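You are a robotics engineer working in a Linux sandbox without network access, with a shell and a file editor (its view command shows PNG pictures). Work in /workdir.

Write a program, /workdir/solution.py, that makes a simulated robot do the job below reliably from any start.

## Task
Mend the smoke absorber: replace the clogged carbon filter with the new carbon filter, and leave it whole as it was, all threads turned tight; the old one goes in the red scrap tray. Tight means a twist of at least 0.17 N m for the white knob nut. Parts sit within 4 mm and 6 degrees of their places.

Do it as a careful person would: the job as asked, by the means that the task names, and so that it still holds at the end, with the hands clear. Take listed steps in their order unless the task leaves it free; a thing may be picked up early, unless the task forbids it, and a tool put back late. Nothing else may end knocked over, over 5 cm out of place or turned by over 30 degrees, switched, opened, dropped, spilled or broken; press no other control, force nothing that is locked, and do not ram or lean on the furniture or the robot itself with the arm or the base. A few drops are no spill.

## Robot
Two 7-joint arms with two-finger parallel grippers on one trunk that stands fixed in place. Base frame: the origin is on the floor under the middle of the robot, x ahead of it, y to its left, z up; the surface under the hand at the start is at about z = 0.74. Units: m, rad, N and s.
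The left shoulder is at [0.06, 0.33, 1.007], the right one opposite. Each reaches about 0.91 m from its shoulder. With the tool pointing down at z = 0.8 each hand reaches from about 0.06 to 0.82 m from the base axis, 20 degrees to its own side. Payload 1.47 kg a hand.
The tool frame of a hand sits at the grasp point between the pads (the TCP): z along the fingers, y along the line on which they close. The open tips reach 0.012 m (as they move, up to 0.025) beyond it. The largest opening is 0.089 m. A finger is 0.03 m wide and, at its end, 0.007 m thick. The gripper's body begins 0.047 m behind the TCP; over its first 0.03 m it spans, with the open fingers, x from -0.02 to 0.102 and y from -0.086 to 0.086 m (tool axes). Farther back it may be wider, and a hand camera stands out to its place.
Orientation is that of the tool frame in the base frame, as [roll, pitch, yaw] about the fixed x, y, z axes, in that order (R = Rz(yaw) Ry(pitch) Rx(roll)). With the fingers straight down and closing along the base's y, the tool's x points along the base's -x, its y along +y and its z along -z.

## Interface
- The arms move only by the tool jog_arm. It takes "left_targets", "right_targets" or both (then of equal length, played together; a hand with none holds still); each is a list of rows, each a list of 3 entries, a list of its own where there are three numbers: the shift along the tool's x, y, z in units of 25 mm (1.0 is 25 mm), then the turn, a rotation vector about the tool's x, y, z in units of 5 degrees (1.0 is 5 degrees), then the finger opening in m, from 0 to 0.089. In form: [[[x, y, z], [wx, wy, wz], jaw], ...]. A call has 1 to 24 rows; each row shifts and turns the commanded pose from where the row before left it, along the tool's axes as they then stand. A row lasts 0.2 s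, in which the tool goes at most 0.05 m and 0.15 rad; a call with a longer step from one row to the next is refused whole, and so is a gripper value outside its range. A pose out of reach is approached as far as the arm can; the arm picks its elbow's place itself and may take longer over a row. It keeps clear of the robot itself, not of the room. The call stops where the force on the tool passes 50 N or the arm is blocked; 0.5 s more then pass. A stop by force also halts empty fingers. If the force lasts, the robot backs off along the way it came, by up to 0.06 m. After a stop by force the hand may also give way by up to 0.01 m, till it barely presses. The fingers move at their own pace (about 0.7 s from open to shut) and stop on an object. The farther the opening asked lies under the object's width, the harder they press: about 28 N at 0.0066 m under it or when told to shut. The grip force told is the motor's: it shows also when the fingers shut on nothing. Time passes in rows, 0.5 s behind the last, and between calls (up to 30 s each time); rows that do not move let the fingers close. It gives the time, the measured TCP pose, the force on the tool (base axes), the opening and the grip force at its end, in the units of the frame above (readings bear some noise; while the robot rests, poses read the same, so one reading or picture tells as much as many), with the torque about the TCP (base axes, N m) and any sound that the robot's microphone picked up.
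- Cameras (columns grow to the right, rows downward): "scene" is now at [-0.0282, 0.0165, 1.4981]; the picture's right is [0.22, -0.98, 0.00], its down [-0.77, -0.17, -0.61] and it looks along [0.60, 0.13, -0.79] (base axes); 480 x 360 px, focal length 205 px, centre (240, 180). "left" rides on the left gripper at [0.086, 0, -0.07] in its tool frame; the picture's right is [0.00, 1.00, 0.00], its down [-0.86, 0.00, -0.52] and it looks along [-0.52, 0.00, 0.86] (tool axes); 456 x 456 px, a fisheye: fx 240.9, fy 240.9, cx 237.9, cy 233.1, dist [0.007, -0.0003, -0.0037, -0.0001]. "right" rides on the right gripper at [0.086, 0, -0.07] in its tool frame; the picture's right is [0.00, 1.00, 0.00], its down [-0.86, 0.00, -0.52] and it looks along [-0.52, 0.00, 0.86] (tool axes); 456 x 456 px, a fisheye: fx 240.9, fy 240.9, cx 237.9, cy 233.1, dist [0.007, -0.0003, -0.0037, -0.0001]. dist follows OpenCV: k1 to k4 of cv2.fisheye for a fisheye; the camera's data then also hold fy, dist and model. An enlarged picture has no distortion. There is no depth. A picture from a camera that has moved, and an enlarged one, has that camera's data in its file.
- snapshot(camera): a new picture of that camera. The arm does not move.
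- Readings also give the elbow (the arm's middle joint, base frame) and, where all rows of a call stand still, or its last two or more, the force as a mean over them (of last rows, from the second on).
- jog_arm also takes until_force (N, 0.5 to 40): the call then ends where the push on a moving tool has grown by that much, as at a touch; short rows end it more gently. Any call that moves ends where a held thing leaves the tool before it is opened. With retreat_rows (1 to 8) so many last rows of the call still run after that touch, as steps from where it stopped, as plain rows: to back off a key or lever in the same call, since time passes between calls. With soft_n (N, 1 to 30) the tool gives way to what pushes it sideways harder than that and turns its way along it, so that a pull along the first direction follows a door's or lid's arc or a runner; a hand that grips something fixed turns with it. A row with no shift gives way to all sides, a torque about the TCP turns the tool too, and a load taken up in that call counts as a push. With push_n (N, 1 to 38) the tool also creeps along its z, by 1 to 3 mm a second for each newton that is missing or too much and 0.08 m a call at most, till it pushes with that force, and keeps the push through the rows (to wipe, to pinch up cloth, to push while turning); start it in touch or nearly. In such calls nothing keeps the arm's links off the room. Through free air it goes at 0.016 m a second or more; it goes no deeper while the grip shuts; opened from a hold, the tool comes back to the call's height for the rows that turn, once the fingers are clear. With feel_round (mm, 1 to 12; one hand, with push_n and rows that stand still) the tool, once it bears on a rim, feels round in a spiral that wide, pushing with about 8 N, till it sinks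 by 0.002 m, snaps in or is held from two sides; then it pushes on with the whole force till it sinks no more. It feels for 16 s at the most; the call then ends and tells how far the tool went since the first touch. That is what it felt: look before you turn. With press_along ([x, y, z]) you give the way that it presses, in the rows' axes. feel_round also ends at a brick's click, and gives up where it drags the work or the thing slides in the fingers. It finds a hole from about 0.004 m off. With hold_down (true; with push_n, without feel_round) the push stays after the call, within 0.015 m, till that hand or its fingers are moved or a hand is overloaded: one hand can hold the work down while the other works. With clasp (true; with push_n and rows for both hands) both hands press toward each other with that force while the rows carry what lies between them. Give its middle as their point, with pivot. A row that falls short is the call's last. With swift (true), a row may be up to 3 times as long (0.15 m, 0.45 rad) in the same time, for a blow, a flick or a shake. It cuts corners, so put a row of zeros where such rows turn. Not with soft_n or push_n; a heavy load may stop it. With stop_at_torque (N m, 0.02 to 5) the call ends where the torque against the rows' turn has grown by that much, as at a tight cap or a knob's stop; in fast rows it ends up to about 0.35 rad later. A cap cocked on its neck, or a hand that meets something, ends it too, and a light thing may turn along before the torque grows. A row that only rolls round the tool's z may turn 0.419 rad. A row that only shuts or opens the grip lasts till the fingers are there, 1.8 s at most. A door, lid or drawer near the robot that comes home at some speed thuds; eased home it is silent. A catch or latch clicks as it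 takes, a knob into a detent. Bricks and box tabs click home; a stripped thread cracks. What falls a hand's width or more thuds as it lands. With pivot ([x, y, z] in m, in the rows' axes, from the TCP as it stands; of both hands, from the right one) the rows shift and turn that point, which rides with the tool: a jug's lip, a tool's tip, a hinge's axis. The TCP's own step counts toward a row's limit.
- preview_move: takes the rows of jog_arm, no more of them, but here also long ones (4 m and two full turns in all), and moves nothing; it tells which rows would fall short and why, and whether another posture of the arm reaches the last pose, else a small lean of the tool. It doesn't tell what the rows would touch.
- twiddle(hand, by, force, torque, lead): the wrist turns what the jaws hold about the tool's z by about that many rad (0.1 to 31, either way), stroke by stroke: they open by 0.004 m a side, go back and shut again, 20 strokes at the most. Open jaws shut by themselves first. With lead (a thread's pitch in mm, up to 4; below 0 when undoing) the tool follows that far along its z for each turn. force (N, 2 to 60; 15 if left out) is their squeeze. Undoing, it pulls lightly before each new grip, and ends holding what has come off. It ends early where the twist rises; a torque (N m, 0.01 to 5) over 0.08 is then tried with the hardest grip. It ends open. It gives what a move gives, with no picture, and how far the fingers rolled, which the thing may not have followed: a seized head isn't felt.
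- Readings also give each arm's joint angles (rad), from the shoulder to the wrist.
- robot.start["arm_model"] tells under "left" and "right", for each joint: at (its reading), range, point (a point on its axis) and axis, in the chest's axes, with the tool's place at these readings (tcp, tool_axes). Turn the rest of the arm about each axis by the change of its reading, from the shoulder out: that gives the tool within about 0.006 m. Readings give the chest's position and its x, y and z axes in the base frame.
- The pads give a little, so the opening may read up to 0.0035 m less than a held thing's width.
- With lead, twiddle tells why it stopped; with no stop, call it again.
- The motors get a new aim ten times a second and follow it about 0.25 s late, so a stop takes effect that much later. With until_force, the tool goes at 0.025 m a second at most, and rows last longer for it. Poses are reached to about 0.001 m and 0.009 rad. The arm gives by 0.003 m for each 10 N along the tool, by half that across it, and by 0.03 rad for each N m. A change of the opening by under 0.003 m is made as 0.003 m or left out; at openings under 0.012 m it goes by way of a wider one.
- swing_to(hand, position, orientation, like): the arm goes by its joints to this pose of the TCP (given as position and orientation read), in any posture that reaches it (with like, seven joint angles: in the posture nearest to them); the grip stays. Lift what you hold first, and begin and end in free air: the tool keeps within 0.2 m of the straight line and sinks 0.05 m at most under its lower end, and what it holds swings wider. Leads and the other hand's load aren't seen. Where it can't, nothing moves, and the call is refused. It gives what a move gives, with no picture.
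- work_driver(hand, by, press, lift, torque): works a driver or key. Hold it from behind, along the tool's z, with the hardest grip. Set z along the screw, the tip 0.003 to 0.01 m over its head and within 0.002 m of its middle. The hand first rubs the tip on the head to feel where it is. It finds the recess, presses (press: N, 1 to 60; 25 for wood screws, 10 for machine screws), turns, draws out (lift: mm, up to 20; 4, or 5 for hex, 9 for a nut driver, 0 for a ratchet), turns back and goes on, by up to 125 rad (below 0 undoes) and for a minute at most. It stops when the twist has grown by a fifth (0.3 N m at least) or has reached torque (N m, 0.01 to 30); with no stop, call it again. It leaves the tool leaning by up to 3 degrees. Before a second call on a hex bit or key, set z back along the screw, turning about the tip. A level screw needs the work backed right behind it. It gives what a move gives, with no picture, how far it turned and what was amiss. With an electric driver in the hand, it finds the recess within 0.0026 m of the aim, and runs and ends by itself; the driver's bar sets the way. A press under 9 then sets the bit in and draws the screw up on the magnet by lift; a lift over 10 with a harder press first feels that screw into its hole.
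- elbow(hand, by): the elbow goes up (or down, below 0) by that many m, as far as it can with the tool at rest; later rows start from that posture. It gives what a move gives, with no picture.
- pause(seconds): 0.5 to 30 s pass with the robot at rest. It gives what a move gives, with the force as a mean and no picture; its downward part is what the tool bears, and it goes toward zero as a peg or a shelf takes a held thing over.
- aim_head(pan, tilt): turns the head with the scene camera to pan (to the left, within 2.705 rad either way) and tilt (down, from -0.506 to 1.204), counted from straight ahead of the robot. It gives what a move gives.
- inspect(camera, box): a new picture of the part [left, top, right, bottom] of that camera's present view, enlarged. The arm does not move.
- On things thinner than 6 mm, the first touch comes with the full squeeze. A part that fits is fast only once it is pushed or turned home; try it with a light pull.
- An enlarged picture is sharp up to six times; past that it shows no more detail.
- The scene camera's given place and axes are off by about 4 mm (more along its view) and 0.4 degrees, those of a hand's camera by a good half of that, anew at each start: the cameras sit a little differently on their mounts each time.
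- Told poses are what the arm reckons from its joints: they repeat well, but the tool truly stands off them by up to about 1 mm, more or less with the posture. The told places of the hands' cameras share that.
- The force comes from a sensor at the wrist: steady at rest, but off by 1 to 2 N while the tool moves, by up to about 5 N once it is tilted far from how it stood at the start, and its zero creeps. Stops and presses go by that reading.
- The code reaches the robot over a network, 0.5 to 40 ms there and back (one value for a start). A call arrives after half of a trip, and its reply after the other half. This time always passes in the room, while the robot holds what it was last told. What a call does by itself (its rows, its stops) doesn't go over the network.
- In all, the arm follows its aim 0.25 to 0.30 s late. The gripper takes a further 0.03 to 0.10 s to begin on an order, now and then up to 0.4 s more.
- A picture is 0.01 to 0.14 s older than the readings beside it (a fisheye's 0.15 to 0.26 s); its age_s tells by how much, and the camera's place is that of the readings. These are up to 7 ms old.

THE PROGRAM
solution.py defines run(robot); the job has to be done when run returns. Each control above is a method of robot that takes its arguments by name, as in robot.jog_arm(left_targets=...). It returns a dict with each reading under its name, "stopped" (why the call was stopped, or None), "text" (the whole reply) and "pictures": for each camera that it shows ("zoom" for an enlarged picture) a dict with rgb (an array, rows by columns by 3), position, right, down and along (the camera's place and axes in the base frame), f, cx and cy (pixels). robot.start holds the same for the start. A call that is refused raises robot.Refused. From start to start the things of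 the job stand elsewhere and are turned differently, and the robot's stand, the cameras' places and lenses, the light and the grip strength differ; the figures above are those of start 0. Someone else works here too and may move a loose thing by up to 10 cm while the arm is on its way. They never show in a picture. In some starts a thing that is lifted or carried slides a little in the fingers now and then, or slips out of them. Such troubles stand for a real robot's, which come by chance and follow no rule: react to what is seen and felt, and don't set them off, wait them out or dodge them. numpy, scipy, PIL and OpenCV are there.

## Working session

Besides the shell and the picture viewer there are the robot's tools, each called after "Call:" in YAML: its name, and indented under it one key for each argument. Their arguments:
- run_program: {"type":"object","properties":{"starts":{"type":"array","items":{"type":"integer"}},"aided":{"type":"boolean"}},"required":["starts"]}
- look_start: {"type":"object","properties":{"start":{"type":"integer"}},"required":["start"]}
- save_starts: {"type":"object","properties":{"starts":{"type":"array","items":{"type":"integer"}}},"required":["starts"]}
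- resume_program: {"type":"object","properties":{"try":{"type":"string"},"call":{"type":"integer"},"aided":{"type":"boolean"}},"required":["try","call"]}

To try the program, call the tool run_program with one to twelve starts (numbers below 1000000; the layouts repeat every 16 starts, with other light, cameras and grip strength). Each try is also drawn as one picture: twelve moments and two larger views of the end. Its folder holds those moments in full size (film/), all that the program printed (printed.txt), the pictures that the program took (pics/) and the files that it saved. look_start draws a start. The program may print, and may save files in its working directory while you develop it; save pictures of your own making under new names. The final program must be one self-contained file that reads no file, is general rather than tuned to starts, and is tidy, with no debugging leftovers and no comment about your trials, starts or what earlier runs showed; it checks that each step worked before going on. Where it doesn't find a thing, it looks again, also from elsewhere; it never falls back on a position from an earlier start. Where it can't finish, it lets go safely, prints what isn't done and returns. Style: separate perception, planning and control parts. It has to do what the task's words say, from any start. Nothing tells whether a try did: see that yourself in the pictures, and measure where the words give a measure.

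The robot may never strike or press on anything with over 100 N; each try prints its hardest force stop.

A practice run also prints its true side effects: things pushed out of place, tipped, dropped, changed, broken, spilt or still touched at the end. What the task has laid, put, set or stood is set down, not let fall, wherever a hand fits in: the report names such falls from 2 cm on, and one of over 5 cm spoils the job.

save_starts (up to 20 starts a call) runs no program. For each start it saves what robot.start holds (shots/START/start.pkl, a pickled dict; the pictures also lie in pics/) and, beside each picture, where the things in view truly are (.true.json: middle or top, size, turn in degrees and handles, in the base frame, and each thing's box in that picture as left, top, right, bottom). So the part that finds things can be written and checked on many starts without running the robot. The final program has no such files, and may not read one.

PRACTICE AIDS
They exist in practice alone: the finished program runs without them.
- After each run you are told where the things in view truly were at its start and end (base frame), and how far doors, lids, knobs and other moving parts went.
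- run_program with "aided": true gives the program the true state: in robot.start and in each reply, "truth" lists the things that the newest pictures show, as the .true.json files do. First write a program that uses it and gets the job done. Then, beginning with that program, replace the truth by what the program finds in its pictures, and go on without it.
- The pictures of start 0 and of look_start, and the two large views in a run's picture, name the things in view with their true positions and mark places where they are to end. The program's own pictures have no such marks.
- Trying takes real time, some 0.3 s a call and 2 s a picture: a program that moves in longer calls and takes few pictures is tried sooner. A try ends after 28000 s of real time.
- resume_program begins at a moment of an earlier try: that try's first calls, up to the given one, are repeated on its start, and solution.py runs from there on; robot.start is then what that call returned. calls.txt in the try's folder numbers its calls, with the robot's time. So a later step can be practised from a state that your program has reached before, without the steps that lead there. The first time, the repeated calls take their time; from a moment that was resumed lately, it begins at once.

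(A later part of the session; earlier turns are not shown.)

Call:
run_program:
  starts: [213,45,114,121,122,201,202,206,222,62,207,216]
  aided: true

```text
start 213: the program ran to its end; ended at 804 s after 422 calls; force stops 0; side effects: none; picture: runs/043_start213/film.png
truly, at the start (base frame, m): smoke absorber middle [0.681, -0.047, 0.783], turned -16.0 degrees; new carbon filter middle [0.45, -0.099, 0.754], turned 69.0 degrees; absorber grille middle [0.681, -0.047, 0.822], turned -16.0 degrees; white knob nut middle [0.608, -0.026, 0.822], turned -16.0 degrees; white knob nut middle [0.753, -0.067, 0.822], turned -16.0 degrees; clogged carbon filter middle [0.681, -0.047, 0.792], turned -16.0 degrees; red scrap tray top [0.45, 0.085, 0.744], turned 0.0 degrees; scrap tray middle [0.45, 0.085, 0.754], turned 0.0 degrees
truly, at the end (base frame, m): smoke absorber middle [0.681, -0.047, 0.783], turned -16.0 degrees; new carbon filter middle [0.68, -0.047, 0.792], turned -16.0 degrees; absorber grille middle [0.68, -0.046, 0.822], turned -16.0 degrees; white knob nut middle [0.609, -0.026, 0.822], turned 142.0 degrees; white knob nut middle [0.753, -0.068, 0.822], turned -140.0 degrees; clogged carbon filter middle [0.45, 0.085, 0.758], turned 0.0 degrees; red scrap tray top [0.45, 0.085, 0.744], turned 0.0 degrees; scrap tray middle [0.45, 0.085, 0.754], turned 0.0 degrees
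truly, parts that move: brown kit box inner wall turns from 90 (shut) to 0 (open) degrees: 0 at the start, 0 to 0 on the way, 0 at the end; brown kit box right front ear turns from 90 (shut) to 0 (open) degrees: -0 at the start, -0 to -0 on the way, -0 at the end; brown kit box wall top turns from 90 (shut) to 0 (open) degrees: -0 at the start, -0 to -0 on the way, -0 at the end
The smoke absorber is mended.

start 45: the program ran to its end; ended at 788 s after 415 calls; force stops 0; side effects: none; picture: runs/043_start45/film.png
truly, at the start (base frame, m): smoke absorber middle [0.692, 0.005, 0.783], turned -23.0 degrees; new carbon filter middle [0.452, -0.103, 0.754], turned 121.0 degrees; absorber grille middle [0.692, 0.005, 0.822], turned -23.0 degrees; white knob nut middle [0.622, 0.034, 0.822], turned -23.0 degrees; white knob nut middle [0.761, -0.024, 0.822], turned -23.0 degrees; clogged carbon filter middle [0.692, 0.005, 0.792], turned -23.0 degrees; red scrap tray top [0.4, 0.085, 0.744], turned 0.0 degrees; scrap tray middle [0.4, 0.085, 0.754], turned 0.0 degrees; leaflet middle [0.607, 0.339, 0.873], turned 8.0 degrees
truly, at the end (base frame, m): smoke absorber middle [0.692, 0.006, 0.783], turned -23.0 degrees; new carbon filter middle [0.692, 0.006, 0.792], turned 157.0 degrees; absorber grille middle [0.692, 0.005, 0.822], turned -23.0 degrees; white knob nut middle [0.623, 0.035, 0.822], turned -102.0 degrees; white knob nut middle [0.761, -0.023, 0.822], turned -91.0 degrees; clogged carbon filter middle [0.401, 0.086, 0.758], turned 0.0 degrees; red scrap tray top [0.4, 0.085, 0.744], turned 0.0 degrees; leaflet middle [0.607, 0.339, 0.873], turned 8.0 degrees; scrap tray middle [0.4, 0.085, 0.754], turned 0.0 degrees
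truly, parts that move: brown kit box inner wall turns from 90 (shut) to 0 (open) degrees: 0 at the start, 0 to 0 on the way, 0 at the end; brown kit box wall top turns from 90 (shut) to 0 (open) degrees: -0 at the start, -0 to -0 on the way, -0 at the end; brown kit box right front ear turns from 90 (shut) to 0 (open) degrees: -0 at the start, -0 to -0 on the way, -0 at the end; brown kit box front wall turns from 90 (shut) to 0 (open) degrees: -0 at the start, -0 to -0 on the way, -0 at the end; brown kit box left front ear turns from 90 (shut) to 0 (open) degrees: -0 at the start, -0 to -0 on the way, -0 at the end
The smoke absorber is mended.

start 114: the program ran to its end; ended at 815 s after 424 calls; force stops 0; side effects: none; picture: runs/043_start114/film.png
truly, at the start (base frame, m): smoke absorber middle [0.696, -0.044, 0.783], turned -53.0 degrees; new carbon filter middle [0.438, -0.094, 0.754], turned -102.0 degrees; absorber grille middle [0.696, -0.044, 0.822], turned -53.0 degrees; white knob nut middle [0.651, 0.016, 0.822], turned -53.0 degrees; white knob nut middle [0.742, -0.104, 0.822], turned -53.0 degrees; clogged carbon filter middle [0.696, -0.044, 0.792], turned -53.0 degrees; red scrap tray top [0.45, 0.085, 0.744], turned 0.0 degrees; scrap tray middle [0.45, 0.085, 0.754], turned 0.0 degrees; leaflet middle [0.622, 0.32, 0.873], turned 1.0 degrees
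truly, at the end (base frame, m): smoke absorber middle [0.696, -0.045, 0.783], turned -53.0 degrees; new carbon filter middle [0.696, -0.044, 0.792], turned -53.0 degrees; absorber grille middle [0.696, -0.044, 0.822], turned -53.0 degrees; white knob nut middle [0.651, 0.015, 0.822], turned -104.0 degrees; white knob nut middle [0.741, -0.105, 0.822], turned -105.0 degrees; clogged carbon filter middle [0.45, 0.086, 0.758], turned -90.0 degrees; red scrap tray top [0.45, 0.085, 0.744], turned 0.0 degrees; leaflet middle [0.622, 0.32, 0.873], turned 1.0 degrees; scrap tray middle [0.45, 0.085, 0.754], turned 0.0 degrees
truly, parts that move: brown kit box inner wall turns from 90 (shut) to 0 (open) degrees: 0 at the start, 0 to 0 on the way, 0 at the end; brown kit box wall top turns from 90 (shut) to 0 (open) degrees: -0 at the start, -0 to -0 on the way, -0 at the end; brown kit box left front ear turns from 90 (shut) to 0 (open) degrees: -0 at the start, -0 to -0 on the way, -0 at the end; brown kit box front wall turns from 90 (shut) to 0 (open) degrees: -0 at the start, -0 to -0 on the way, -0 at the end
The smoke absorber is mended.

start 121: the program ran to its end; ended at 774 s after 395 calls; force stops 0; side effects: none; picture: runs/043_start121/film.png
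truly, at the start (base frame, m): smoke absorber middle [0.682, 0.062, 0.783], turned -5.0 degrees; new carbon filter middle [0.486, -0.11, 0.754], turned 170.0 degrees; absorber grille middle [0.682, 0.062, 0.822], turned -5.0 degrees; white knob nut middle [0.607, 0.068, 0.822], turned -5.0 degrees; white knob nut middle [0.756, 0.055, 0.822], turned -5.0 degrees; clogged carbon filter middle [0.682, 0.062, 0.792], turned -5.0 degrees; red scrap tray top [0.4, 0.085, 0.744], turned 0.0 degrees; scrap tray middle [0.4, 0.085, 0.754], turned 0.0 degrees; leaflet middle [0.625, 0.364, 0.873], turned 1.0 degrees
truly, at the end (base frame, m): smoke absorber middle [0.682, 0.061, 0.783], turned -5.0 degrees; new carbon filter middle [0.681, 0.06, 0.792], turned 175.0 degrees; absorber grille middle [0.681, 0.061, 0.822], turned -5.0 degrees; white knob nut middle [0.607, 0.067, 0.822], turned -82.0 degrees; white knob nut middle [0.756, 0.054, 0.822], turned -85.0 degrees; clogged carbon filter middle [0.4, 0.085, 0.758], turned 0.0 degrees; red scrap tray top [0.4, 0.085, 0.744], turned 0.0 degrees; leaflet middle [0.625, 0.364, 0.873], turned 1.0 degrees; scrap tray middle [0.4, 0.085, 0.754], turned 0.0 degrees
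truly, parts that move: brown kit box inner wall turns from 90 (shut) to 0 (open) degrees: 0 at the start, 0 to 0 on the way, 0 at the end; brown kit box wall top turns from 90 (shut) to 0 (open) degrees: -0 at the start, -0 to -0 on the way, -0 at the end; brown kit box left front ear turns from 90 (shut) to 0 (open) degrees: -0 at the start, -0 to -0 on the way, -0 at the end
The smoke absorber is mended.

start 122: the program ran to its end; ended at 792 s after 411 calls; force stops 0; side effects: none; picture: runs/043_start122/film.png
truly, at the start (base frame, m): smoke absorber middle [0.679, -0.048, 0.783], turned -19.0 degrees; new carbon filter middle [0.674, 0.138, 0.754], turned 4.0 degrees; absorber grille middle [0.679, -0.048, 0.822], turned -19.0 degrees; white knob nut middle [0.608, -0.024, 0.822], turned -19.0 degrees; white knob nut middle [0.75, -0.072, 0.822], turned -19.0 degrees; clogged carbon filter middle [0.679, -0.048, 0.792], turned -19.0 degrees; red scrap tray top [0.372, -0.07, 0.744], turned 87.0 degrees; leaflet middle [0.595, 0.35, 0.873], turned 6.0 degrees; scrap tray middle [0.372, -0.07, 0.754], turned 87.0 degrees
truly, at the end (base frame, m): smoke absorber middle [0.679, -0.048, 0.783], turned -19.0 degrees; new carbon filter middle [0.679, -0.048, 0.792], turned -19.0 degrees; absorber grille middle [0.679, -0.048, 0.822], turned -19.0 degrees; white knob nut middle [0.608, -0.023, 0.822], turned -99.0 degrees; white knob nut middle [0.75, -0.072, 0.822], turned -94.0 degrees; clogged carbon filter middle [0.372, -0.069, 0.758], turned -3.0 degrees; red scrap tray top [0.372, -0.07, 0.744], turned 87.0 degrees; leaflet middle [0.595, 0.35, 0.873], turned 6.0 degrees; scrap tray middle [0.372, -0.07, 0.754], turned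 87.0 degrees
truly, parts that move: brown kit box inner wall turns from 90 (shut) to 0 (open) degrees: 0 at the start, 0 to 0 on the way, 0 at the end; brown kit box wall top turns from 90 (shut) to 0 (open) degrees: -0 at the start, -0 to -0 on the way, -0 at the end; brown kit box right front ear turns from 90 (shut) to 0 (open) degrees: -0 at the start, -0 to -0 on the way, -0 at the end; brown kit box front wall turns from 90 (shut) to 0 (open) degrees: -0 at the start, -0 to -0 on the way, -0 at the end
The smoke absorber is mended.

start 201: the program ran to its end; ended at 814 s after 426 calls; force stops 0; side effects: none; picture: runs/043_start201/film.png
truly, at the start (base frame, m): smoke absorber middle [0.682, 0.062, 0.783], turned -5.0 degrees; new carbon filter middle [0.486, -0.11, 0.754], turned 170.0 degrees; absorber grille middle [0.682, 0.062, 0.822], turned -5.0 degrees; white knob nut middle [0.607, 0.068, 0.822], turned -5.0 degrees; white knob nut middle [0.756, 0.055, 0.822], turned -5.0 degrees; clogged carbon filter middle [0.682, 0.062, 0.792], turned -5.0 degrees; red scrap tray top [0.4, 0.085, 0.744], turned 0.0 degrees; leaflet middle [0.625, 0.364, 0.873], turned 1.0 degrees; scrap tray middle [0.4, 0.085, 0.754], turned 0.0 degrees
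truly, at the end (base frame, m): smoke absorber middle [0.681, 0.062, 0.783], turned -5.0 degrees; new carbon filter middle [0.68, 0.061, 0.792], turned 174.0 degrees; absorber grille middle [0.681, 0.062, 0.822], turned -5.0 degrees; white knob nut middle [0.606, 0.069, 0.822], turned -84.0 degrees; white knob nut middle [0.755, 0.055, 0.822], turned -85.0 degrees; clogged carbon filter middle [0.399, 0.086, 0.758], turned 0.0 degrees; red scrap tray top [0.4, 0.085, 0.744], turned 0.0 degrees; leaflet middle [0.625, 0.364, 0.873], turned 1.0 degrees; scrap tray middle [0.4, 0.085, 0.754], turned 0.0 degrees
truly, parts that move: brown kit box inner wall turns from 90 (shut) to 0 (open) degrees: 0 at the start, 0 to 0 on the way, 0 at the end; brown kit box wall top turns from 90 (shut) to 0 (open) degrees: -0 at the start, -0 to -0 on the way, -0 at the end; brown kit box left front ear turns from 90 (shut) to 0 (open) degrees: -0 at the start, -0 to -0 on the way, -0 at the end
The smoke absorber is mended.

start 202: the program ran to its end; ended at 866 s after 449 calls; force stops 0; side effects: none; picture: runs/043_start202/film.png
truly, at the start (base frame, m): smoke absorber middle [0.679, -0.048, 0.783], turned -19.0 degrees; new carbon filter middle [0.674, 0.138, 0.754], turned 4.0 degrees; absorber grille middle [0.679, -0.048, 0.822], turned -19.0 degrees; white knob nut middle [0.608, -0.024, 0.822], turned -19.0 degrees; white knob nut middle [0.75, -0.072, 0.822], turned -19.0 degrees; clogged carbon filter middle [0.679, -0.048, 0.792], turned -19.0 degrees; red scrap tray top [0.372, -0.07, 0.744], turned 87.0 degrees; scrap tray middle [0.372, -0.07, 0.754], turned 87.0 degrees; leaflet middle [0.595, 0.349, 0.873], turned 6.0 degrees
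truly, at the end (base frame, m): smoke absorber middle [0.68, -0.048, 0.783], turned -19.0 degrees; new carbon filter middle [0.679, -0.048, 0.792], turned -19.0 degrees; absorber grille middle [0.68, -0.048, 0.822], turned -19.0 degrees; white knob nut middle [0.609, -0.023, 0.822], turned -98.0 degrees; white knob nut middle [0.751, -0.072, 0.822], turned -57.0 degrees; clogged carbon filter middle [0.372, -0.069, 0.758], turned -3.0 degrees; red scrap tray top [0.372, -0.07, 0.744], turned 87.0 degrees; leaflet middle [0.595, 0.349, 0.873], turned 6.0 degrees; scrap tray middle [0.372, -0.07, 0.754], turned 87.0 degrees
truly, parts that move: brown kit box inner wall turns from 90 (shut) to 0 (open) degrees: 0 at the start, 0 to 0 on the way, 0 at the end; brown kit box wall top turns from 90 (shut) to 0 (open) degrees: -0 at the start, -0 to -0 on the way, -0 at the end; brown kit box right front ear turns from 90 (shut) to 0 (open) degrees: -0 at the start, -0 to -0 on the way, -0 at the end; brown kit box front wall turns from 90 (shut) to 0 (open) degrees: -0 at the start, -0 to -0 on the way, -0 at the end
The smoke absorber is mended.

start 206: the program ran to its end; ended at 798 s after 421 calls; force stops 0; side effects: none; picture: runs/043_start206/film.png
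truly, at the start (base frame, m): smoke absorber middle [0.694, 0.04, 0.783], turned 32.0 degrees; new carbon filter middle [0.43, -0.124, 0.754], turned 173.0 degrees; absorber grille middle [0.694, 0.04, 0.822], turned 32.0 degrees; white knob nut middle [0.631, 0.001, 0.822], turned 32.0 degrees; white knob nut middle [0.758, 0.08, 0.822], turned 32.0 degrees; clogged carbon filter middle [0.694, 0.04, 0.792], turned 32.0 degrees; red scrap tray top [0.451, 0.072, 0.744], turned 2.0 degrees; leaflet middle [0.618, 0.334, 0.873], turned -9.0 degrees; scrap tray middle [0.451, 0.072, 0.754], turned 2.0 degrees
truly, at the end (base frame, m): smoke absorber middle [0.695, 0.04, 0.783], turned 32.0 degrees; new carbon filter middle [0.694, 0.04, 0.792], turned -148.0 degrees; absorber grille middle [0.694, 0.039, 0.822], turned 32.0 degrees; white knob nut middle [0.631, 0.0, 0.822], turned -47.0 degrees; white knob nut middle [0.758, 0.08, 0.822], turned 36.0 degrees; clogged carbon filter middle [0.451, 0.073, 0.758], turned 92.0 degrees; red scrap tray top [0.451, 0.072, 0.744], turned 2.0 degrees; leaflet middle [0.618, 0.334, 0.873], turned -9.0 degrees
truly, parts that move: brown kit box inner wall turns from 90 (shut) to 0 (open) degrees: 0 at the start, 0 to 0 on the way, 0 at the end; brown kit box wall top turns from 90 (shut) to 0 (open) degrees: -0 at the start, -0 to -0 on the way, -0 at the end; brown kit box left front ear turns from 90 (shut) to 0 (open) degrees: -0 at the start, -0 to -0 on the way, -0 at the end; brown kit box front wall turns from 90 (shut) to 0 (open) degrees: -0 at the start, -0 to -0 on the way, -0 at the end
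The smoke absorber is mended.

start 222: the program ran to its end; ended at 814 s after 418 calls; force stops 0; side effects: none; picture: runs/043_start222/film.png
truly, at the start (base frame, m): smoke absorber middle [0.694, 0.04, 0.783], turned 32.0 degrees; new carbon filter middle [0.43, -0.125, 0.754], turned 173.0 degrees; absorber grille middle [0.694, 0.04, 0.822], turned 32.0 degrees; white knob nut middle [0.631, 0.0, 0.822], turned 32.0 degrees; white knob nut middle [0.758, 0.079, 0.822], turned 32.0 degrees; clogged carbon filter middle [0.694, 0.04, 0.792], turned 32.0 degrees; red scrap tray top [0.451, 0.072, 0.744], turned 2.0 degrees; scrap tray middle [0.451, 0.072, 0.754], turned 2.0 degrees; leaflet middle [0.618, 0.334, 0.873], turned -9.0 degrees
truly, at the end (base frame, m): smoke absorber middle [0.695, 0.04, 0.783], turned 32.0 degrees; new carbon filter middle [0.695, 0.039, 0.792], turned -148.0 degrees; absorber grille middle [0.694, 0.04, 0.822], turned 32.0 degrees; white knob nut middle [0.631, 0.0, 0.822], turned -164.0 degrees; white knob nut middle [0.758, 0.079, 0.822], turned -48.0 degrees; clogged carbon filter middle [0.452, 0.072, 0.758], turned 2.0 degrees; red scrap tray top [0.451, 0.072, 0.744], turned 2.0 degrees; leaflet middle [0.618, 0.334, 0.873], turned -9.0 degrees
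truly, parts that move: brown kit box inner wall turns from 90 (shut) to 0 (open) degrees: 0 at the start, 0 to 0 on the way, 0 at the end; brown kit box wall top turns from 90 (shut) to 0 (open) degrees: -0 at the start, -0 to -0 on the way, -0 at the end; brown kit box left front ear turns from 90 (shut) to 0 (open) degrees: -0 at the start, -0 to -0 on the way, -0 at the end; brown kit box front wall turns from 90 (shut) to 0 (open) degrees: -0 at the start, -0 to -0 on the way, -0 at the end; brown kit box right front ear turns from 90 (shut) to 0 (open) degrees: -0 at the start, -0 to -0 on the way, -0 at the end
The smoke absorber is mended.

start 62: the program ran to its end; ended at 797 s after 411 calls; force stops 0; side effects: none; picture: runs/043_start62/film.png
truly, at the start (base frame, m): smoke absorber middle [0.694, 0.04, 0.783], turned 32.0 degrees; new carbon filter middle [0.43, -0.125, 0.754], turned 173.0 degrees; absorber grille middle [0.694, 0.04, 0.822], turned 32.0 degrees; white knob nut middle [0.758, 0.079, 0.822], turned 32.0 degrees; clogged carbon filter middle [0.694, 0.04, 0.792], turned 32.0 degrees; red scrap tray top [0.451, 0.072, 0.744], turned 2.0 degrees; scrap tray middle [0.451, 0.072, 0.754], turned 2.0 degrees; leaflet middle [0.618, 0.334, 0.873], turned -9.0 degrees
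truly, at the end (base frame, m): smoke absorber middle [0.695, 0.041, 0.783], turned 32.0 degrees; new carbon filter middle [0.696, 0.042, 0.792], turned -148.0 degrees; absorber grille middle [0.696, 0.041, 0.822], turned 32.0 degrees; white knob nut middle [0.632, 0.001, 0.822], turned -17.0 degrees; white knob nut middle [0.759, 0.082, 0.822], turned 130.0 degrees; clogged carbon filter middle [0.452, 0.073, 0.758], turned 92.0 degrees; red scrap tray top [0.451, 0.072, 0.744], turned 2.0 degrees; leaflet middle [0.618, 0.334, 0.873], turned -9.0 degrees
truly, parts that move: brown kit box inner wall turns from 90 (shut) to 0 (open) degrees: 0 at the start, 0 to 0 on the way, 0 at the end; brown kit box wall top turns from 90 (shut) to 0 (open) degrees: -0 at the start, -0 to -0 on the way, -0 at the end; brown kit box left front ear turns from 90 (shut) to 0 (open) degrees: -0 at the start, -0 to -0 on the way, -0 at the end; brown kit box front wall turns from 90 (shut) to 0 (open) degrees: -0 at the start, -0 to -0 on the way, -0 at the end; brown kit box right front ear turns from 90 (shut) to 0 (open) degrees: -0 at the start, -0 to -0 on the way, -0 at the end
The smoke absorber is mended.

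start 207: the program ran to its end; ended at 772 s after 407 calls; force stops 0; side effects: none; picture: runs/043_start207/film.png
truly, at the start (base frame, m): smoke absorber middle [0.651, 0.161, 0.783], turned 3.0 degrees; new carbon filter middle [0.696, -0.064, 0.754], turned -89.0 degrees; absorber grille middle [0.651, 0.161, 0.822], turned 3.0 degrees; white knob nut middle [0.576, 0.156, 0.822], turned 3.0 degrees; white knob nut middle [0.726, 0.165, 0.822], turned 3.0 degrees; clogged carbon filter middle [0.651, 0.161, 0.792], turned 3.0 degrees; red scrap tray top [0.434, -0.001, 0.744], turned 16.0 degrees; leaflet middle [0.65, 0.372, 0.873], turned 1.0 degrees; scrap tray middle [0.434, -0.001, 0.754], turned 16.0 degrees
truly, at the end (base frame, m): smoke absorber middle [0.65, 0.16, 0.783], turned 3.0 degrees; new carbon filter middle [0.651, 0.16, 0.792], turned -177.0 degrees; absorber grille middle [0.651, 0.16, 0.822], turned 3.0 degrees; white knob nut middle [0.575, 0.156, 0.822], turned 73.0 degrees; white knob nut middle [0.725, 0.164, 0.822], turned -78.0 degrees; clogged carbon filter middle [0.434, 0.0, 0.758], turned 17.0 degrees; red scrap tray top [0.434, -0.001, 0.744], turned 17.0 degrees; leaflet middle [0.65, 0.372, 0.873], turned 1.0 degrees
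truly, parts that move: brown kit box inner wall turns from 90 (shut) to 0 (open) degrees: 0 at the start, 0 to 0 on the way, 0 at the end
The smoke absorber is mended.

start 216: the program ran to its end; ended at 781 s after 409 calls; force stops 0; side effects: none; picture: runs/043_start216/film.png
truly, at the start (base frame, m): smoke absorber middle [0.702, -0.13, 0.783], turned -68.0 degrees; new carbon filter middle [0.58, 0.228, 0.754], turned -83.0 degrees; absorber grille middle [0.702, -0.13, 0.822], turned -68.0 degrees; white knob nut middle [0.73, -0.2, 0.822], turned -68.0 degrees; clogged carbon filter middle [0.702, -0.13, 0.792], turned -68.0 degrees; red scrap tray top [0.781, 0.124, 0.744], turned -150.0 degrees; servo motor middle [0.623, -0.385, 0.75], turned -78.0 degrees
truly, at the end (base frame, m): smoke absorber middle [0.703, -0.129, 0.783], turned -68.0 degrees; new carbon filter middle [0.703, -0.129, 0.792], turned -68.0 degrees; absorber grille middle [0.703, -0.129, 0.822], turned -68.0 degrees; white knob nut middle [0.675, -0.059, 0.822], turned -146.0 degrees; white knob nut middle [0.731, -0.199, 0.822], turned -147.0 degrees; clogged carbon filter middle [0.782, 0.124, 0.758], turned -60.0 degrees; red scrap tray top [0.781, 0.124, 0.744], turned -150.0 degrees
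truly, parts that move: brown kit box inner wall turns from 90 (shut) to 0 (open) degrees: 0 at the start, 0 to 0 on the way, 0 at the end; brown kit box right front ear turns from 90 (shut) to 0 (open) degrees: -0 at the start, -0 to -0 on the way, -0 at the end; brown kit box wall top turns from 90 (shut) to 0 (open) degrees: -0 at the start, -0 to -0 on the way, -0 at the end; brown kit box front wall turns from 90 (shut) to 0 (open) degrees: -0 at the start, -0 to -0 on the way, -0 at the end; brown kit box left front ear turns from 90 (shut) to 0 (open) degrees: -0 at the start, -0 to -0 on the way, -0 at the end; brown kit box right side turns from 90 (shut) to 0 (open) degrees: 0 at the start, 0 to 0 on the way, 0 at the end
The smoke absorber is mended.
```

```bash
cd /workdir && cat build.sh && ls runs | tail -20 && grep -E "^(TROUBLE|EVENT)" runs/043_*/log.txt | cut -c1-220 | head -60
```

```text
#!/bin/sh
cd /workdir
cat src/a_things.py src/b_perception.py src/c_planning.py src/d_control.py src/e_job.py > solution.py
[ "$1" = dev ] && cat src/z_debug.py >> solution.py
python -c "import solution" && rm -f log.txt && wc -l solution.py
040_start218
040_start219
040_start220
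040_start221
040_start222
040_start223
041_start213
042_start213
043_start114
043_start121
043_start122
043_start201
043_start202
043_start206
043_start207
043_start213
043_start216
043_start222
043_start45
043_start62
runs/043_start201/log.txt:TROUBLE in lift_off the grille slipped out of the fingers
runs/043_start202/log.txt:TROUBLE in lift_off the first nut slipped out of the fingers
runs/043_start206/log.txt:TROUBLE in start_thread the second nut does not take its thread
runs/043_start213/log.txt:EVENT new carbon filter moved [450. -99. 754.] -> [390. -89. 754.] tilt 0
runs/043_start213/log.txt:TROUBLE in _pick the fingers missed the new filter
runs/043_start213/log.txt:TROUBLE in locate the new filter has been moved
```

```bash
cd /workdir && grep -E "LOWERED False" runs/043_*/log.txt | cut -c1-200 | head -20; grep -i twidd runs/043_*/log.txt | cut -c1-260 | head -50
```

```text
runs/043_start114/log.txt:LOWERED False over3.2 first nut (0.001,)
runs/043_start114/log.txt:LOWERED False over3.2 first nut (0.001,)
runs/043_start114/log.txt:LOWERED False over3.1 first nut (0.001,)
runs/043_start114/log.txt:LOWERED False over3.2 first nut (0.001,)
runs/043_start206/log.txt:LOWERED False over3.6 second nut (0.001,)
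runs/043_start207/log.txt:LOWERED False over2.9 first nut (0.001,)
runs/043_start207/log.txt:LOWERED False over2.9 first nut (0.001,)
runs/043_start207/log.txt:LOWERED False over2.8 first nut (0.001,)
runs/043_start207/log.txt:LOWERED False over3.1 first nut (0.001,)
runs/043_start222/log.txt:LOWERED False over2.8 second nut (0.001,)
runs/043_start114/log.txt:  327 580.2 twidd l n0 p[599.5   8.8 842.6] q3/7 [ 0.23 -0.73] w0.312 F[ 0.3 -0.8  0.2] T-0.01 gap36.5  the twist at the wrist rose to the torque asked for ['fingers rolled: 5.62', 'strokes: 4', 'stopped: the twist at the wrist rose t
runs/043_start114/log.txt:  328 592.0 twidd l n0 p[599.5   8.9 842.4] q3/7 [ 0.24 -0.76] w0.312 F[ 0.4 -0.9  0.1] T-0.01 gap37.1  the twist at the wrist rose to the torque asked for ['fingers rolled: 0.017', 'strokes: 2', 'stopped: the twist at the wrist rose 
runs/043_start114/log.txt:  329 603.5 twidd l n0 p[599.6   8.8 842. ] q3/7 [ 0.26 -0.84] w0.313 F[ 0.3 -0.9  0.1] T-0.01 gap37.1  the twist at the wrist rose to the torque asked for ['fingers rolled: 0.017', 'strokes: 2', 'stopped: the twist at the wrist rose 
runs/043_start114/log.txt:  330 615.5 twidd l n0 p[599.4   8.6 841.5] q3/7 [ 0.28 -0.94] w0.315 F[ 0.5 -0.8  0.3] T0.0 gap36.5  the twist at the wrist rose to the torque asked for ['fingers rolled: 0.017', 'strokes: 2', 'stopped: the twist at the wrist rose to
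runs/043_start114/log.txt:  395 747.9 twidd r n0 p[ 690.8 -111.   842.3] q3/7 [-0.11  0.74] w0.257 F[ 0.1 -0.1  0. ] T-0.01 gap37.1  the twist at the wrist rose to the torque asked for ['fingers rolled: 5.62', 'strokes: 4', 'stopped: the twist at the wrist ros
runs/043_start114/log.txt:  396 759.6 twidd r n0 p[ 690.9 -111.3  841.9] q3/7 [-0.11  0.76] w0.257 F[0.4 0.  0. ] T-0.02 gap36.0  the twist at the wrist rose to the torque asked for ['fingers rolled: 0.017', 'strokes: 2', 'stopped: the twist at the wrist rose 
runs/043_start114/log.txt:  397 771.2 twidd r n0 p[ 690.9 -111.4  841.4] q3/7 [-0.12  0.81] w0.256 F[-0.2 -0.3  0. ] T-0.01 gap36.0  the twist at the wrist rose to the torque asked for ['fingers rolled: 0.017', 'strokes: 2', 'stopped: the twist at the wrist ro
runs/043_start114/log.txt:  398 782.6 twidd r n0 p[ 690.7 -111.5  841.4] q3/7 [-0.12  0.83] w0.256 F[0.  0.3 0.2] T-0.01 gap36.5  the twist at the wrist rose to the torque asked for ['fingers rolled: 0.017', 'strokes: 2', 'stopped: the twist at the wrist rose 
runs/043_start121/log.txt:  301 540.8 twidd l n0 p[535.2  98.3 841.6] q3/7 [ 0.37 -0.77] w0.370 F[ 0.4 -0.2  0.4] T-0.01 gap37.4  the twist at the wrist rose to the torque asked for ['fingers rolled: 5.533', 'strokes: 4', 'stopped: the twist at the wrist rose 
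runs/043_start121/log.txt:  302 552.4 twidd l n0 p[535.1  98.5 841.5] q3/7 [ 0.38 -0.83] w0.371 F[0.3 0.1 0.4] T-0.02 gap37.4  the twist at the wrist rose to the torque asked for ['fingers rolled: 0.017', 'strokes: 2', 'stopped: the twist at the wrist rose to 
runs/043_start121/log.txt:  303 564.0 twidd l n0 p[535.1  98.6 841.3] q3/7 [ 0.41 -1.04] w0.374 F[ 0.6 -0.1  0.4] T-0.01 gap35.9  the twist at the wrist rose to the torque asked for ['fingers rolled: 0.017', 'strokes: 2', 'stopped: the twist at the wrist rose 
runs/043_start121/log.txt:  304 575.6 twidd l n0 p[535.1  98.8 841.1] q3/7 [ 0.42 -1.11] w0.375 F[0.2 0.1 0.1] T-0.01 gap35.9  the twist at the wrist rose to the torque asked for ['fingers rolled: 0.0', 'strokes: 2', 'stopped: the twist at the wrist rose to th
runs/043_start121/log.txt:  367 703.3 twidd l n0 p[685.2  85.5 841.6] q3/7 [ 0.25 -1.02] w0.339 F[0.4 0.3 0.3] T-0.01 gap37.4  the twist at the wrist rose to the torque asked for ['fingers rolled: 5.62', 'strokes: 4', 'stopped: the twist at the wrist rose to t
runs/043_start121/log.txt:  368 715.1 twidd l n0 p[685.2  85.8 841.4] q3/7 [ 0.26 -1.06] w0.340 F[0.4 0.1 0.3] T-0.01 gap37.4  the twist at the wrist rose to the torque asked for ['fingers rolled: 0.0', 'strokes: 2', 'stopped: the twist at the wrist rose to th
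runs/043_start121/log.txt:  369 727.0 twidd l n0 p[685.2  85.5 841.3] q3/7 [ 0.29 -1.2 ] w0.341 F[0.4 0.2 0.3] T-0.01 gap35.9  the twist at the wrist rose to the torque asked for ['fingers rolled: 0.017', 'strokes: 2', 'stopped: the twist at the wrist rose to 
runs/043_start121/log.txt:  370 738.2 twidd l n0 p[685.2  85.2 841.3] q3/7 [ 0.3  -1.25] w0.342 F[0.4 0.3 0.5] T-0.01 gap35.9  the twist at the wrist rose to the torque asked for ['fingers rolled: 0.017', 'strokes: 2', 'stopped: the twist at the wrist rose to 
runs/043_start122/log.txt:  314 557.7 twidd l n0 p[546.6 -42.8 844. ] q3/7 [0.13 0.02] w0.281 F[ 0.  -0.2  0.3] T-0.01 gap37.7  the twist at the wrist rose to the torque asked for ['fingers rolled: 5.864', 'strokes: 5', 'stopped: the twist at the wrist rose to
runs/043_start122/log.txt:  315 569.6 twidd l n0 p[546.7 -42.9 844. ] q3/7 [ 0.15 -0.07] w0.283 F[ 0.1 -0.2  0.2] T-0.01 gap37.7  the twist at the wrist rose to the torque asked for ['fingers rolled: 0.017', 'strokes: 2', 'stopped: the twist at the wrist rose 
runs/043_start122/log.txt:  316 581.4 twidd l n0 p[546.7 -43.2 844.1] q3/7 [ 0.18 -0.21] w0.286 F[ 0.1 -0.3  0.2] T-0.02 gap37.7  the twist at the wrist rose to the torque asked for ['fingers rolled: 0.017', 'strokes: 2', 'stopped: the twist at the wrist rose 
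runs/043_start122/log.txt:  317 592.9 twidd l n0 p[546.7 -43.  844.1] q3/7 [ 0.19 -0.25] w0.287 F[-0.1 -0.3  0.1] T0.0 gap37.7  the twist at the wrist rose to the torque asked for ['fingers rolled: 0.017', 'strokes: 2', 'stopped: the twist at the wrist rose to
runs/043_start122/log.txt:  381 719.9 twidd r n0 p[688.1 -93.6 841.9] q3/7 [-0.13  0.99] w0.248 F[ 0.3 -0.6  0.1] T-0.02 gap37.1  the twist at the wrist rose to the torque asked for ['fingers rolled: 5.777', 'strokes: 4', 'stopped: the twist at the wrist rose 
runs/043_start122/log.txt:  382 731.4 twidd r n0 p[688.  -93.6 841.8] q3/7 [-0.14  1.02] w0.247 F[ 0.  -0.7  0.2] T-0.02 gap36.5  the twist at the wrist rose to the torque asked for ['fingers rolled: 0.035', 'strokes: 2', 'stopped: the twist at the wrist rose 
runs/043_start122/log.txt:  383 743.0 twidd r n0 p[688.  -93.6 841.5] q3/7 [-0.15  1.11] w0.246 F[ 0.2 -0.8  0.2] T-0.01 gap37.1  the twist at the wrist rose to the torque asked for ['fingers rolled: 0.017', 'strokes: 2', 'stopped: the twist at the wrist rose 
runs/043_start122/log.txt:  384 754.5 twidd r n0 p[687.9 -94.  841.4] q3/7 [-0.16  1.17] w0.245 F[ 0.  -0.3  0.2] T-0.01 gap36.0  the twist at the wrist rose to the torque asked for ['fingers rolled: 0.017', 'strokes: 2', 'stopped: the twist at the wrist rose 
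runs/043_start201/log.txt:  332 589.1 twidd l n0 p[537.1  98.3 841.9] q3/7 [ 0.33 -0.6 ] w0.368 F[-0.2  0.4  0.4] T0.02 gap37.2  the twist at the wrist rose to the torque asked for ['fingers rolled: 5.568', 'strokes: 4', 'stopped: the twist at the wrist rose t
runs/043_start201/log.txt:  333 600.7 twidd l n0 p[536.8  98.3 841.9] q3/7 [ 0.34 -0.63] w0.368 F[-0.3  0.4  0.3] T0.01 gap36.1  the twist at the wrist rose to the torque asked for ['fingers rolled: 0.017', 'strokes: 2', 'stopped: the twist at the wrist rose t
runs/043_start201/log.txt:  334 611.6 twidd l n0 p[536.7  97.9 841.9] q3/7 [ 0.34 -0.67] w0.368 F[-0.4  0.3  0.3] T0.01 gap36.5  the twist at the wrist rose to the torque asked for ['fingers rolled: 0.017', 'strokes: 2', 'stopped: the twist at the wrist rose t
runs/043_start201/log.txt:  335 623.5 twidd l n0 p[536.7  98.  841.8] q3/7 [ 0.35 -0.72] w0.369 F[-0.2  0.3  0.4] T0.02 gap36.5  the twist at the wrist rose to the torque asked for ['fingers rolled: 0.017', 'strokes: 2', 'stopped: the twist at the wrist rose t
runs/043_start201/log.txt:  398 749.1 twidd l n0 p[686.3  84.6 842.5] q3/7 [ 0.18 -0.64] w0.333 F[-0.4  0.6  0.7] T0.02 gap37.2  the twist at the wrist rose to the torque asked for ['fingers rolled: 5.655', 'strokes: 4', 'stopped: the twist at the wrist rose t
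runs/043_start201/log.txt:  399 760.6 twidd l n0 p[686.4  84.5 842.5] q3/7 [ 0.19 -0.65] w0.333 F[-0.1  0.6  0.5] T0.03 gap36.1  the twist at the wrist rose to the torque asked for ['fingers rolled: 0.017', 'strokes: 2', 'stopped: the twist at the wrist rose t
runs/043_start201/log.txt:  400 771.9 twidd l n0 p[686.3  84.5 842.4] q3/7 [ 0.2  -0.72] w0.334 F[-0.4  0.4  0.4] T0.02 gap36.1  the twist at the wrist rose to the torque asked for ['fingers rolled: 0.017', 'strokes: 2', 'stopped: the twist at the wrist rose t
runs/043_start201/log.txt:  401 783.2 twidd l n0 p[686.5  84.1 842.4] q3/7 [ 0.21 -0.77] w0.335 F[-0.4  0.3  0.5] T0.02 gap36.1  the twist at the wrist rose to the torque asked for ['fingers rolled: 0.017', 'strokes: 2', 'stopped: the twist at the wrist rose t
runs/043_start202/log.txt:  353 626.5 twidd l n0 p[547.2 -43.2 843.3] q3/7 [ 0.33 -0.98] w0.298 F[ 0.5  0.2 -0.7] T0.0 gap37.1  the twist at the wrist rose to the torque asked for ['fingers rolled: 5.637', 'strokes: 4', 'stopped: the twist at the wrist rose to
runs/043_start202/log.txt:  354 638.1 twidd l n0 p[547.2 -43.4 843.2] q3/7 [ 0.33 -0.98] w0.298 F[ 0.5  0.2 -0.5] T0.0 gap37.1  the twist at the wrist rose to the torque asked for ['fingers rolled: 0.017', 'strokes: 2', 'stopped: the twist at the wrist rose to
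runs/043_start202/log.txt:  355 649.7 twidd l n0 p[547.2 -43.  843.1] q3/7 [ 0.35 -1.08] w0.300 F[ 0.5  0.3 -0.6] T0.01 gap37.8  the twist at the wrist rose to the torque asked for ['fingers rolled: 0.017', 'strokes: 2', 'stopped: the twist at the wrist rose t
runs/043_start202/log.txt:  356 661.5 twidd l n0 p[547.  -42.3 843. ] q3/7 [ 0.37 -1.17] w0.302 F[ 0.4  0.2 -0.7] T0.0 gap36.5  the twist at the wrist rose to the torque asked for ['fingers rolled: 0.017', 'strokes: 2', 'stopped: the twist at the wrist rose to
runs/043_start202/log.txt:  420 794.3 twidd r n0 p[688.7 -90.  842.6] q3/7 [-0.11  0.91] w0.248 F[-0.2 -0.9  0.1] T0.0 gap37.1  the twist at the wrist rose to the torque asked for ['fingers rolled: 5.637', 'strokes: 4', 'stopped: the twist at the wrist rose to
runs/043_start202/log.txt:  421 806.0 twidd r n0 p[688.6 -89.9 842.6] q3/7 [-0.12  0.94] w0.248 F[-0.1 -0.9  0. ] T-0.01 gap37.8  the twist at the wrist rose to the torque asked for ['fingers rolled: 0.017', 'strokes: 2', 'stopped: the twist at the wrist rose 
runs/043_start202/log.txt:  422 817.5 twidd r n0 p[688.6 -89.9 842.5] q3/7 [-0.12  0.98] w0.247 F[-0.3 -0.8 -0.2] T0.0 gap37.1  the twist at the wrist rose to the torque asked for ['fingers rolled: 0.017', 'strokes: 2', 'stopped: the twist at the wrist rose to
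runs/043_start202/log.txt:  423 829.3 twidd r n0 p[688.9 -90.1 842.2] q3/7 [-0.13  1.03] w0.247 F[-0.3 -1.  -0.1] T-0.01 gap37.1  the twist at the wrist rose to the torque asked for ['fingers rolled: 0.017', 'strokes: 2', 'stopped: the twist at the wrist rose 
runs/043_start206/log.txt:  286 507.6 twidd l n0 p[639.3  24.6 843.7] q3/7 [ 0.26 -0.88] w0.318 F[-0.2 -0.1  0.4] T0.01 gap37.5  the twist at the wrist rose to the torque asked for ['fingers rolled: 5.672', 'strokes: 4', 'stopped: the twist at the wrist rose t
runs/043_start206/log.txt:  287 519.0 twidd l n0 p[639.2  24.1 843.7] q3/7 [ 0.27 -0.9 ] w0.318 F[ 0.1 -0.2  0.4] T0.0 gap37.5  the twist at the wrist rose to the torque asked for ['fingers rolled: 0.017', 'strokes: 2', 'stopped: the twist at the wrist rose to
runs/043_start206/log.txt:  288 530.6 twidd l n0 p[638.9  24.7 843.8] q3/7 [ 0.29 -1.03] w0.320 F[ 0.1 -0.4  0.2] T0.0 gap37.5  the twist at the wrist rose to the torque asked for ['fingers rolled: 0.017', 'strokes: 2', 'stopped: the twist at the wrist rose to
runs/043_start206/log.txt:  289 541.8 twidd l n0 p[638.8  24.8 843.7] q3/7 [ 0.3  -1.06] w0.321 F[ 0.  -0.4  0. ] T0.01 gap37.5  the twist at the wrist rose to the torque asked for ['fingers rolled: 0.017', 'strokes: 2', 'stopped: the twist at the wrist rose t
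runs/043_start206/log.txt:  391 724.9 twidd l n0 p[710.1 158.2 842.5] q3/7 [ 0.18 -0.73] w0.364 F[ 0.4 -0.3  0.1] T0.0 gap36.3  the twist at the wrist rose to the torque asked for ['fingers rolled: 5.672', 'strokes: 4', 'stopped: the twist at the wrist rose to
runs/043_start206/log.txt:  392 736.3 twidd l n0 p[710.1 158.3 842.4] q3/7 [ 0.18 -0.75] w0.364 F[ 0.2 -0.5  0.1] T0.01 gap36.3  the twist at the wrist rose to the torque asked for ['fingers rolled: 0.0', 'strokes: 2', 'stopped: the twist at the wrist rose to 
runs/043_start206/log.txt:  393 747.9 twidd l n0 p[710.  158.3 842.1] q3/7 [ 0.2  -0.82] w0.365 F[ 0.2 -0.4  0. ] T0.0 gap36.3  the twist at the wrist rose to the torque asked for ['fingers rolled: 0.017', 'strokes: 2', 'stopped: the twist at the wrist rose to
runs/043_start206/log.txt:  394 759.4 twidd l n0 p[709.8 158.4 841.4] q3/7 [ 0.21 -0.87] w0.366 F[ 0.2 -0.4 -0.1] T0.0 gap37.2  the twist at the wrist rose to the torque asked for ['fingers rolled: 0.017', 'strokes: 2', 'stopped: the twist at the wrist rose to
runs/043_start207/log.txt:  313 546.8 twidd l n0 p[563.4 158.3 842.9] q3/7 [ 0.36 -0.87] w0.392 F[-0.4 -0.2  0.6] T0.02 gap37.4  the twist at the wrist rose to the torque asked for ['fingers rolled: 5.742', 'strokes: 4', 'stopped: the twist at the wrist rose t
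runs/043_start207/log.txt:  314 558.6 twidd l n0 p[563.3 158.7 842.8] q3/7 [ 0.39 -1.  ] w0.394 F[-0.4 -0.5  0.7] T0.01 gap37.4  the twist at the wrist rose to the torque asked for ['fingers rolled: 0.017', 'strokes: 2', 'stopped: the twist at the wrist rose t
```

```bash
cd /workdir && ./build.sh && cp solution.py sol_final_044.py && rm -rf src_v5 && cp -r src src_v5 && awk 'length>120' solution.py | wc -l; grep -nE "truth|pickle|open\(|debug|TODO|start [0-9]|trial" solution.py | head; python -m pyflakes solution.py 2>&1 | head; md5sum solution.py; grep -n "def run_down" -A75 solution.py
```

```text
2035 solution.py
0
python3.13: No module named pyflakes
477693bd0fa09181f2e15deb6e9bf481  solution.py
1984:    def run_down(self, hand, nut):
1985-        """Spins a nut down in long strokes. They end short of the seat, where the light grip would slip."""
1986-        while self.rise_of(nut) > 2 * PITCH:
1987-            hand.wind_to(-STROKE / 2)
1988-            hand.grip(nut, LIGHT_GRIP)
1989-            stiff = hand.roll(STROKE, -LEAD * STROKE, stop_at_torque=0.15)
1990-            hand.set_jaw(opening_for(NUT))
1991-            if stiff:
1992-                break
1993-            nut.pose = raised(nut.pose, -LEAD * STROKE)
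1994-
1995-    def tighten(self, hand, nut):
1996-        """Turns a nut on until it takes the torque, and takes it again without turning on. It then gets a last nip."""
1997-        hand.wind_to(-1.0)
1998-        to_seat = min((self.rise_of(nut) + PITCH) / LEAD, 31.0)
1999-        for attempt in range(4):
2000-            turned, taken = hand.tighten(TIGHT, 3.0 if attempt else to_seat)
2001-            nut.pose = raised(nut.pose, -min(LEAD * turned, self.rise_of(nut)))
2002-            if not taken:
2003-                break
2004-            if attempt and turned < 0.15:
2005-                for _ in range(2):
2006-                    hand.tighten(NIP, 1.0)
2007-                return
2008-        raise Trouble(f"the {nut.name} does not get tight")
2009-
2010-    def check_seat(self, hand, nut):
2011-        """Feels whether a tight nut is down on the grille; one that has jammed higher up is taken off again."""
2012-        seated = frame((*hand.aim[:2, 3], BENCH + NUT_SEAT + NUT.top + FINGERTIP), yaw_of(hand.aim) + np.pi) @ DOWN
2013-        hand.glide(raised(seated, NUT_TRAVEL + 0.004))
2014-        hand.set_jaw(0.014)
2015-        if not hand.feel(raised(seated, -0.004)):
2016-            raise Trouble(f"the {nut.name} is not on its stud")
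2017-        rise = hand.pose[2, 3] - seated[2, 3]
2018-        self.handler.withdraw(hand)
2019-        nut.pose = self.kit.stud(nut, rise if rise > 0.0025 else 0.0)
2020-        if rise > 0.0025:
2021-            self.take_off(nut)
2022-            raise Trouble(f"the {nut.name} has jammed over its seat")
2023-
2024-
2025-def run(robot):
2026-    job = Job(robot)
2027-    steps = job.steps()
2028-    for done, (_, step) in enumerate(steps):
2029-        try:
2030-            job.attempt(step)
2031-        except Trouble as trouble:
2032-            job.handler.give_up()
2033-            print(f"Stopped, since {trouble}. Not done: {'; '.join(name for name, _ in steps[done:])}.")
2034-            return
2035-    print("The smoke absorber is mended.")
```

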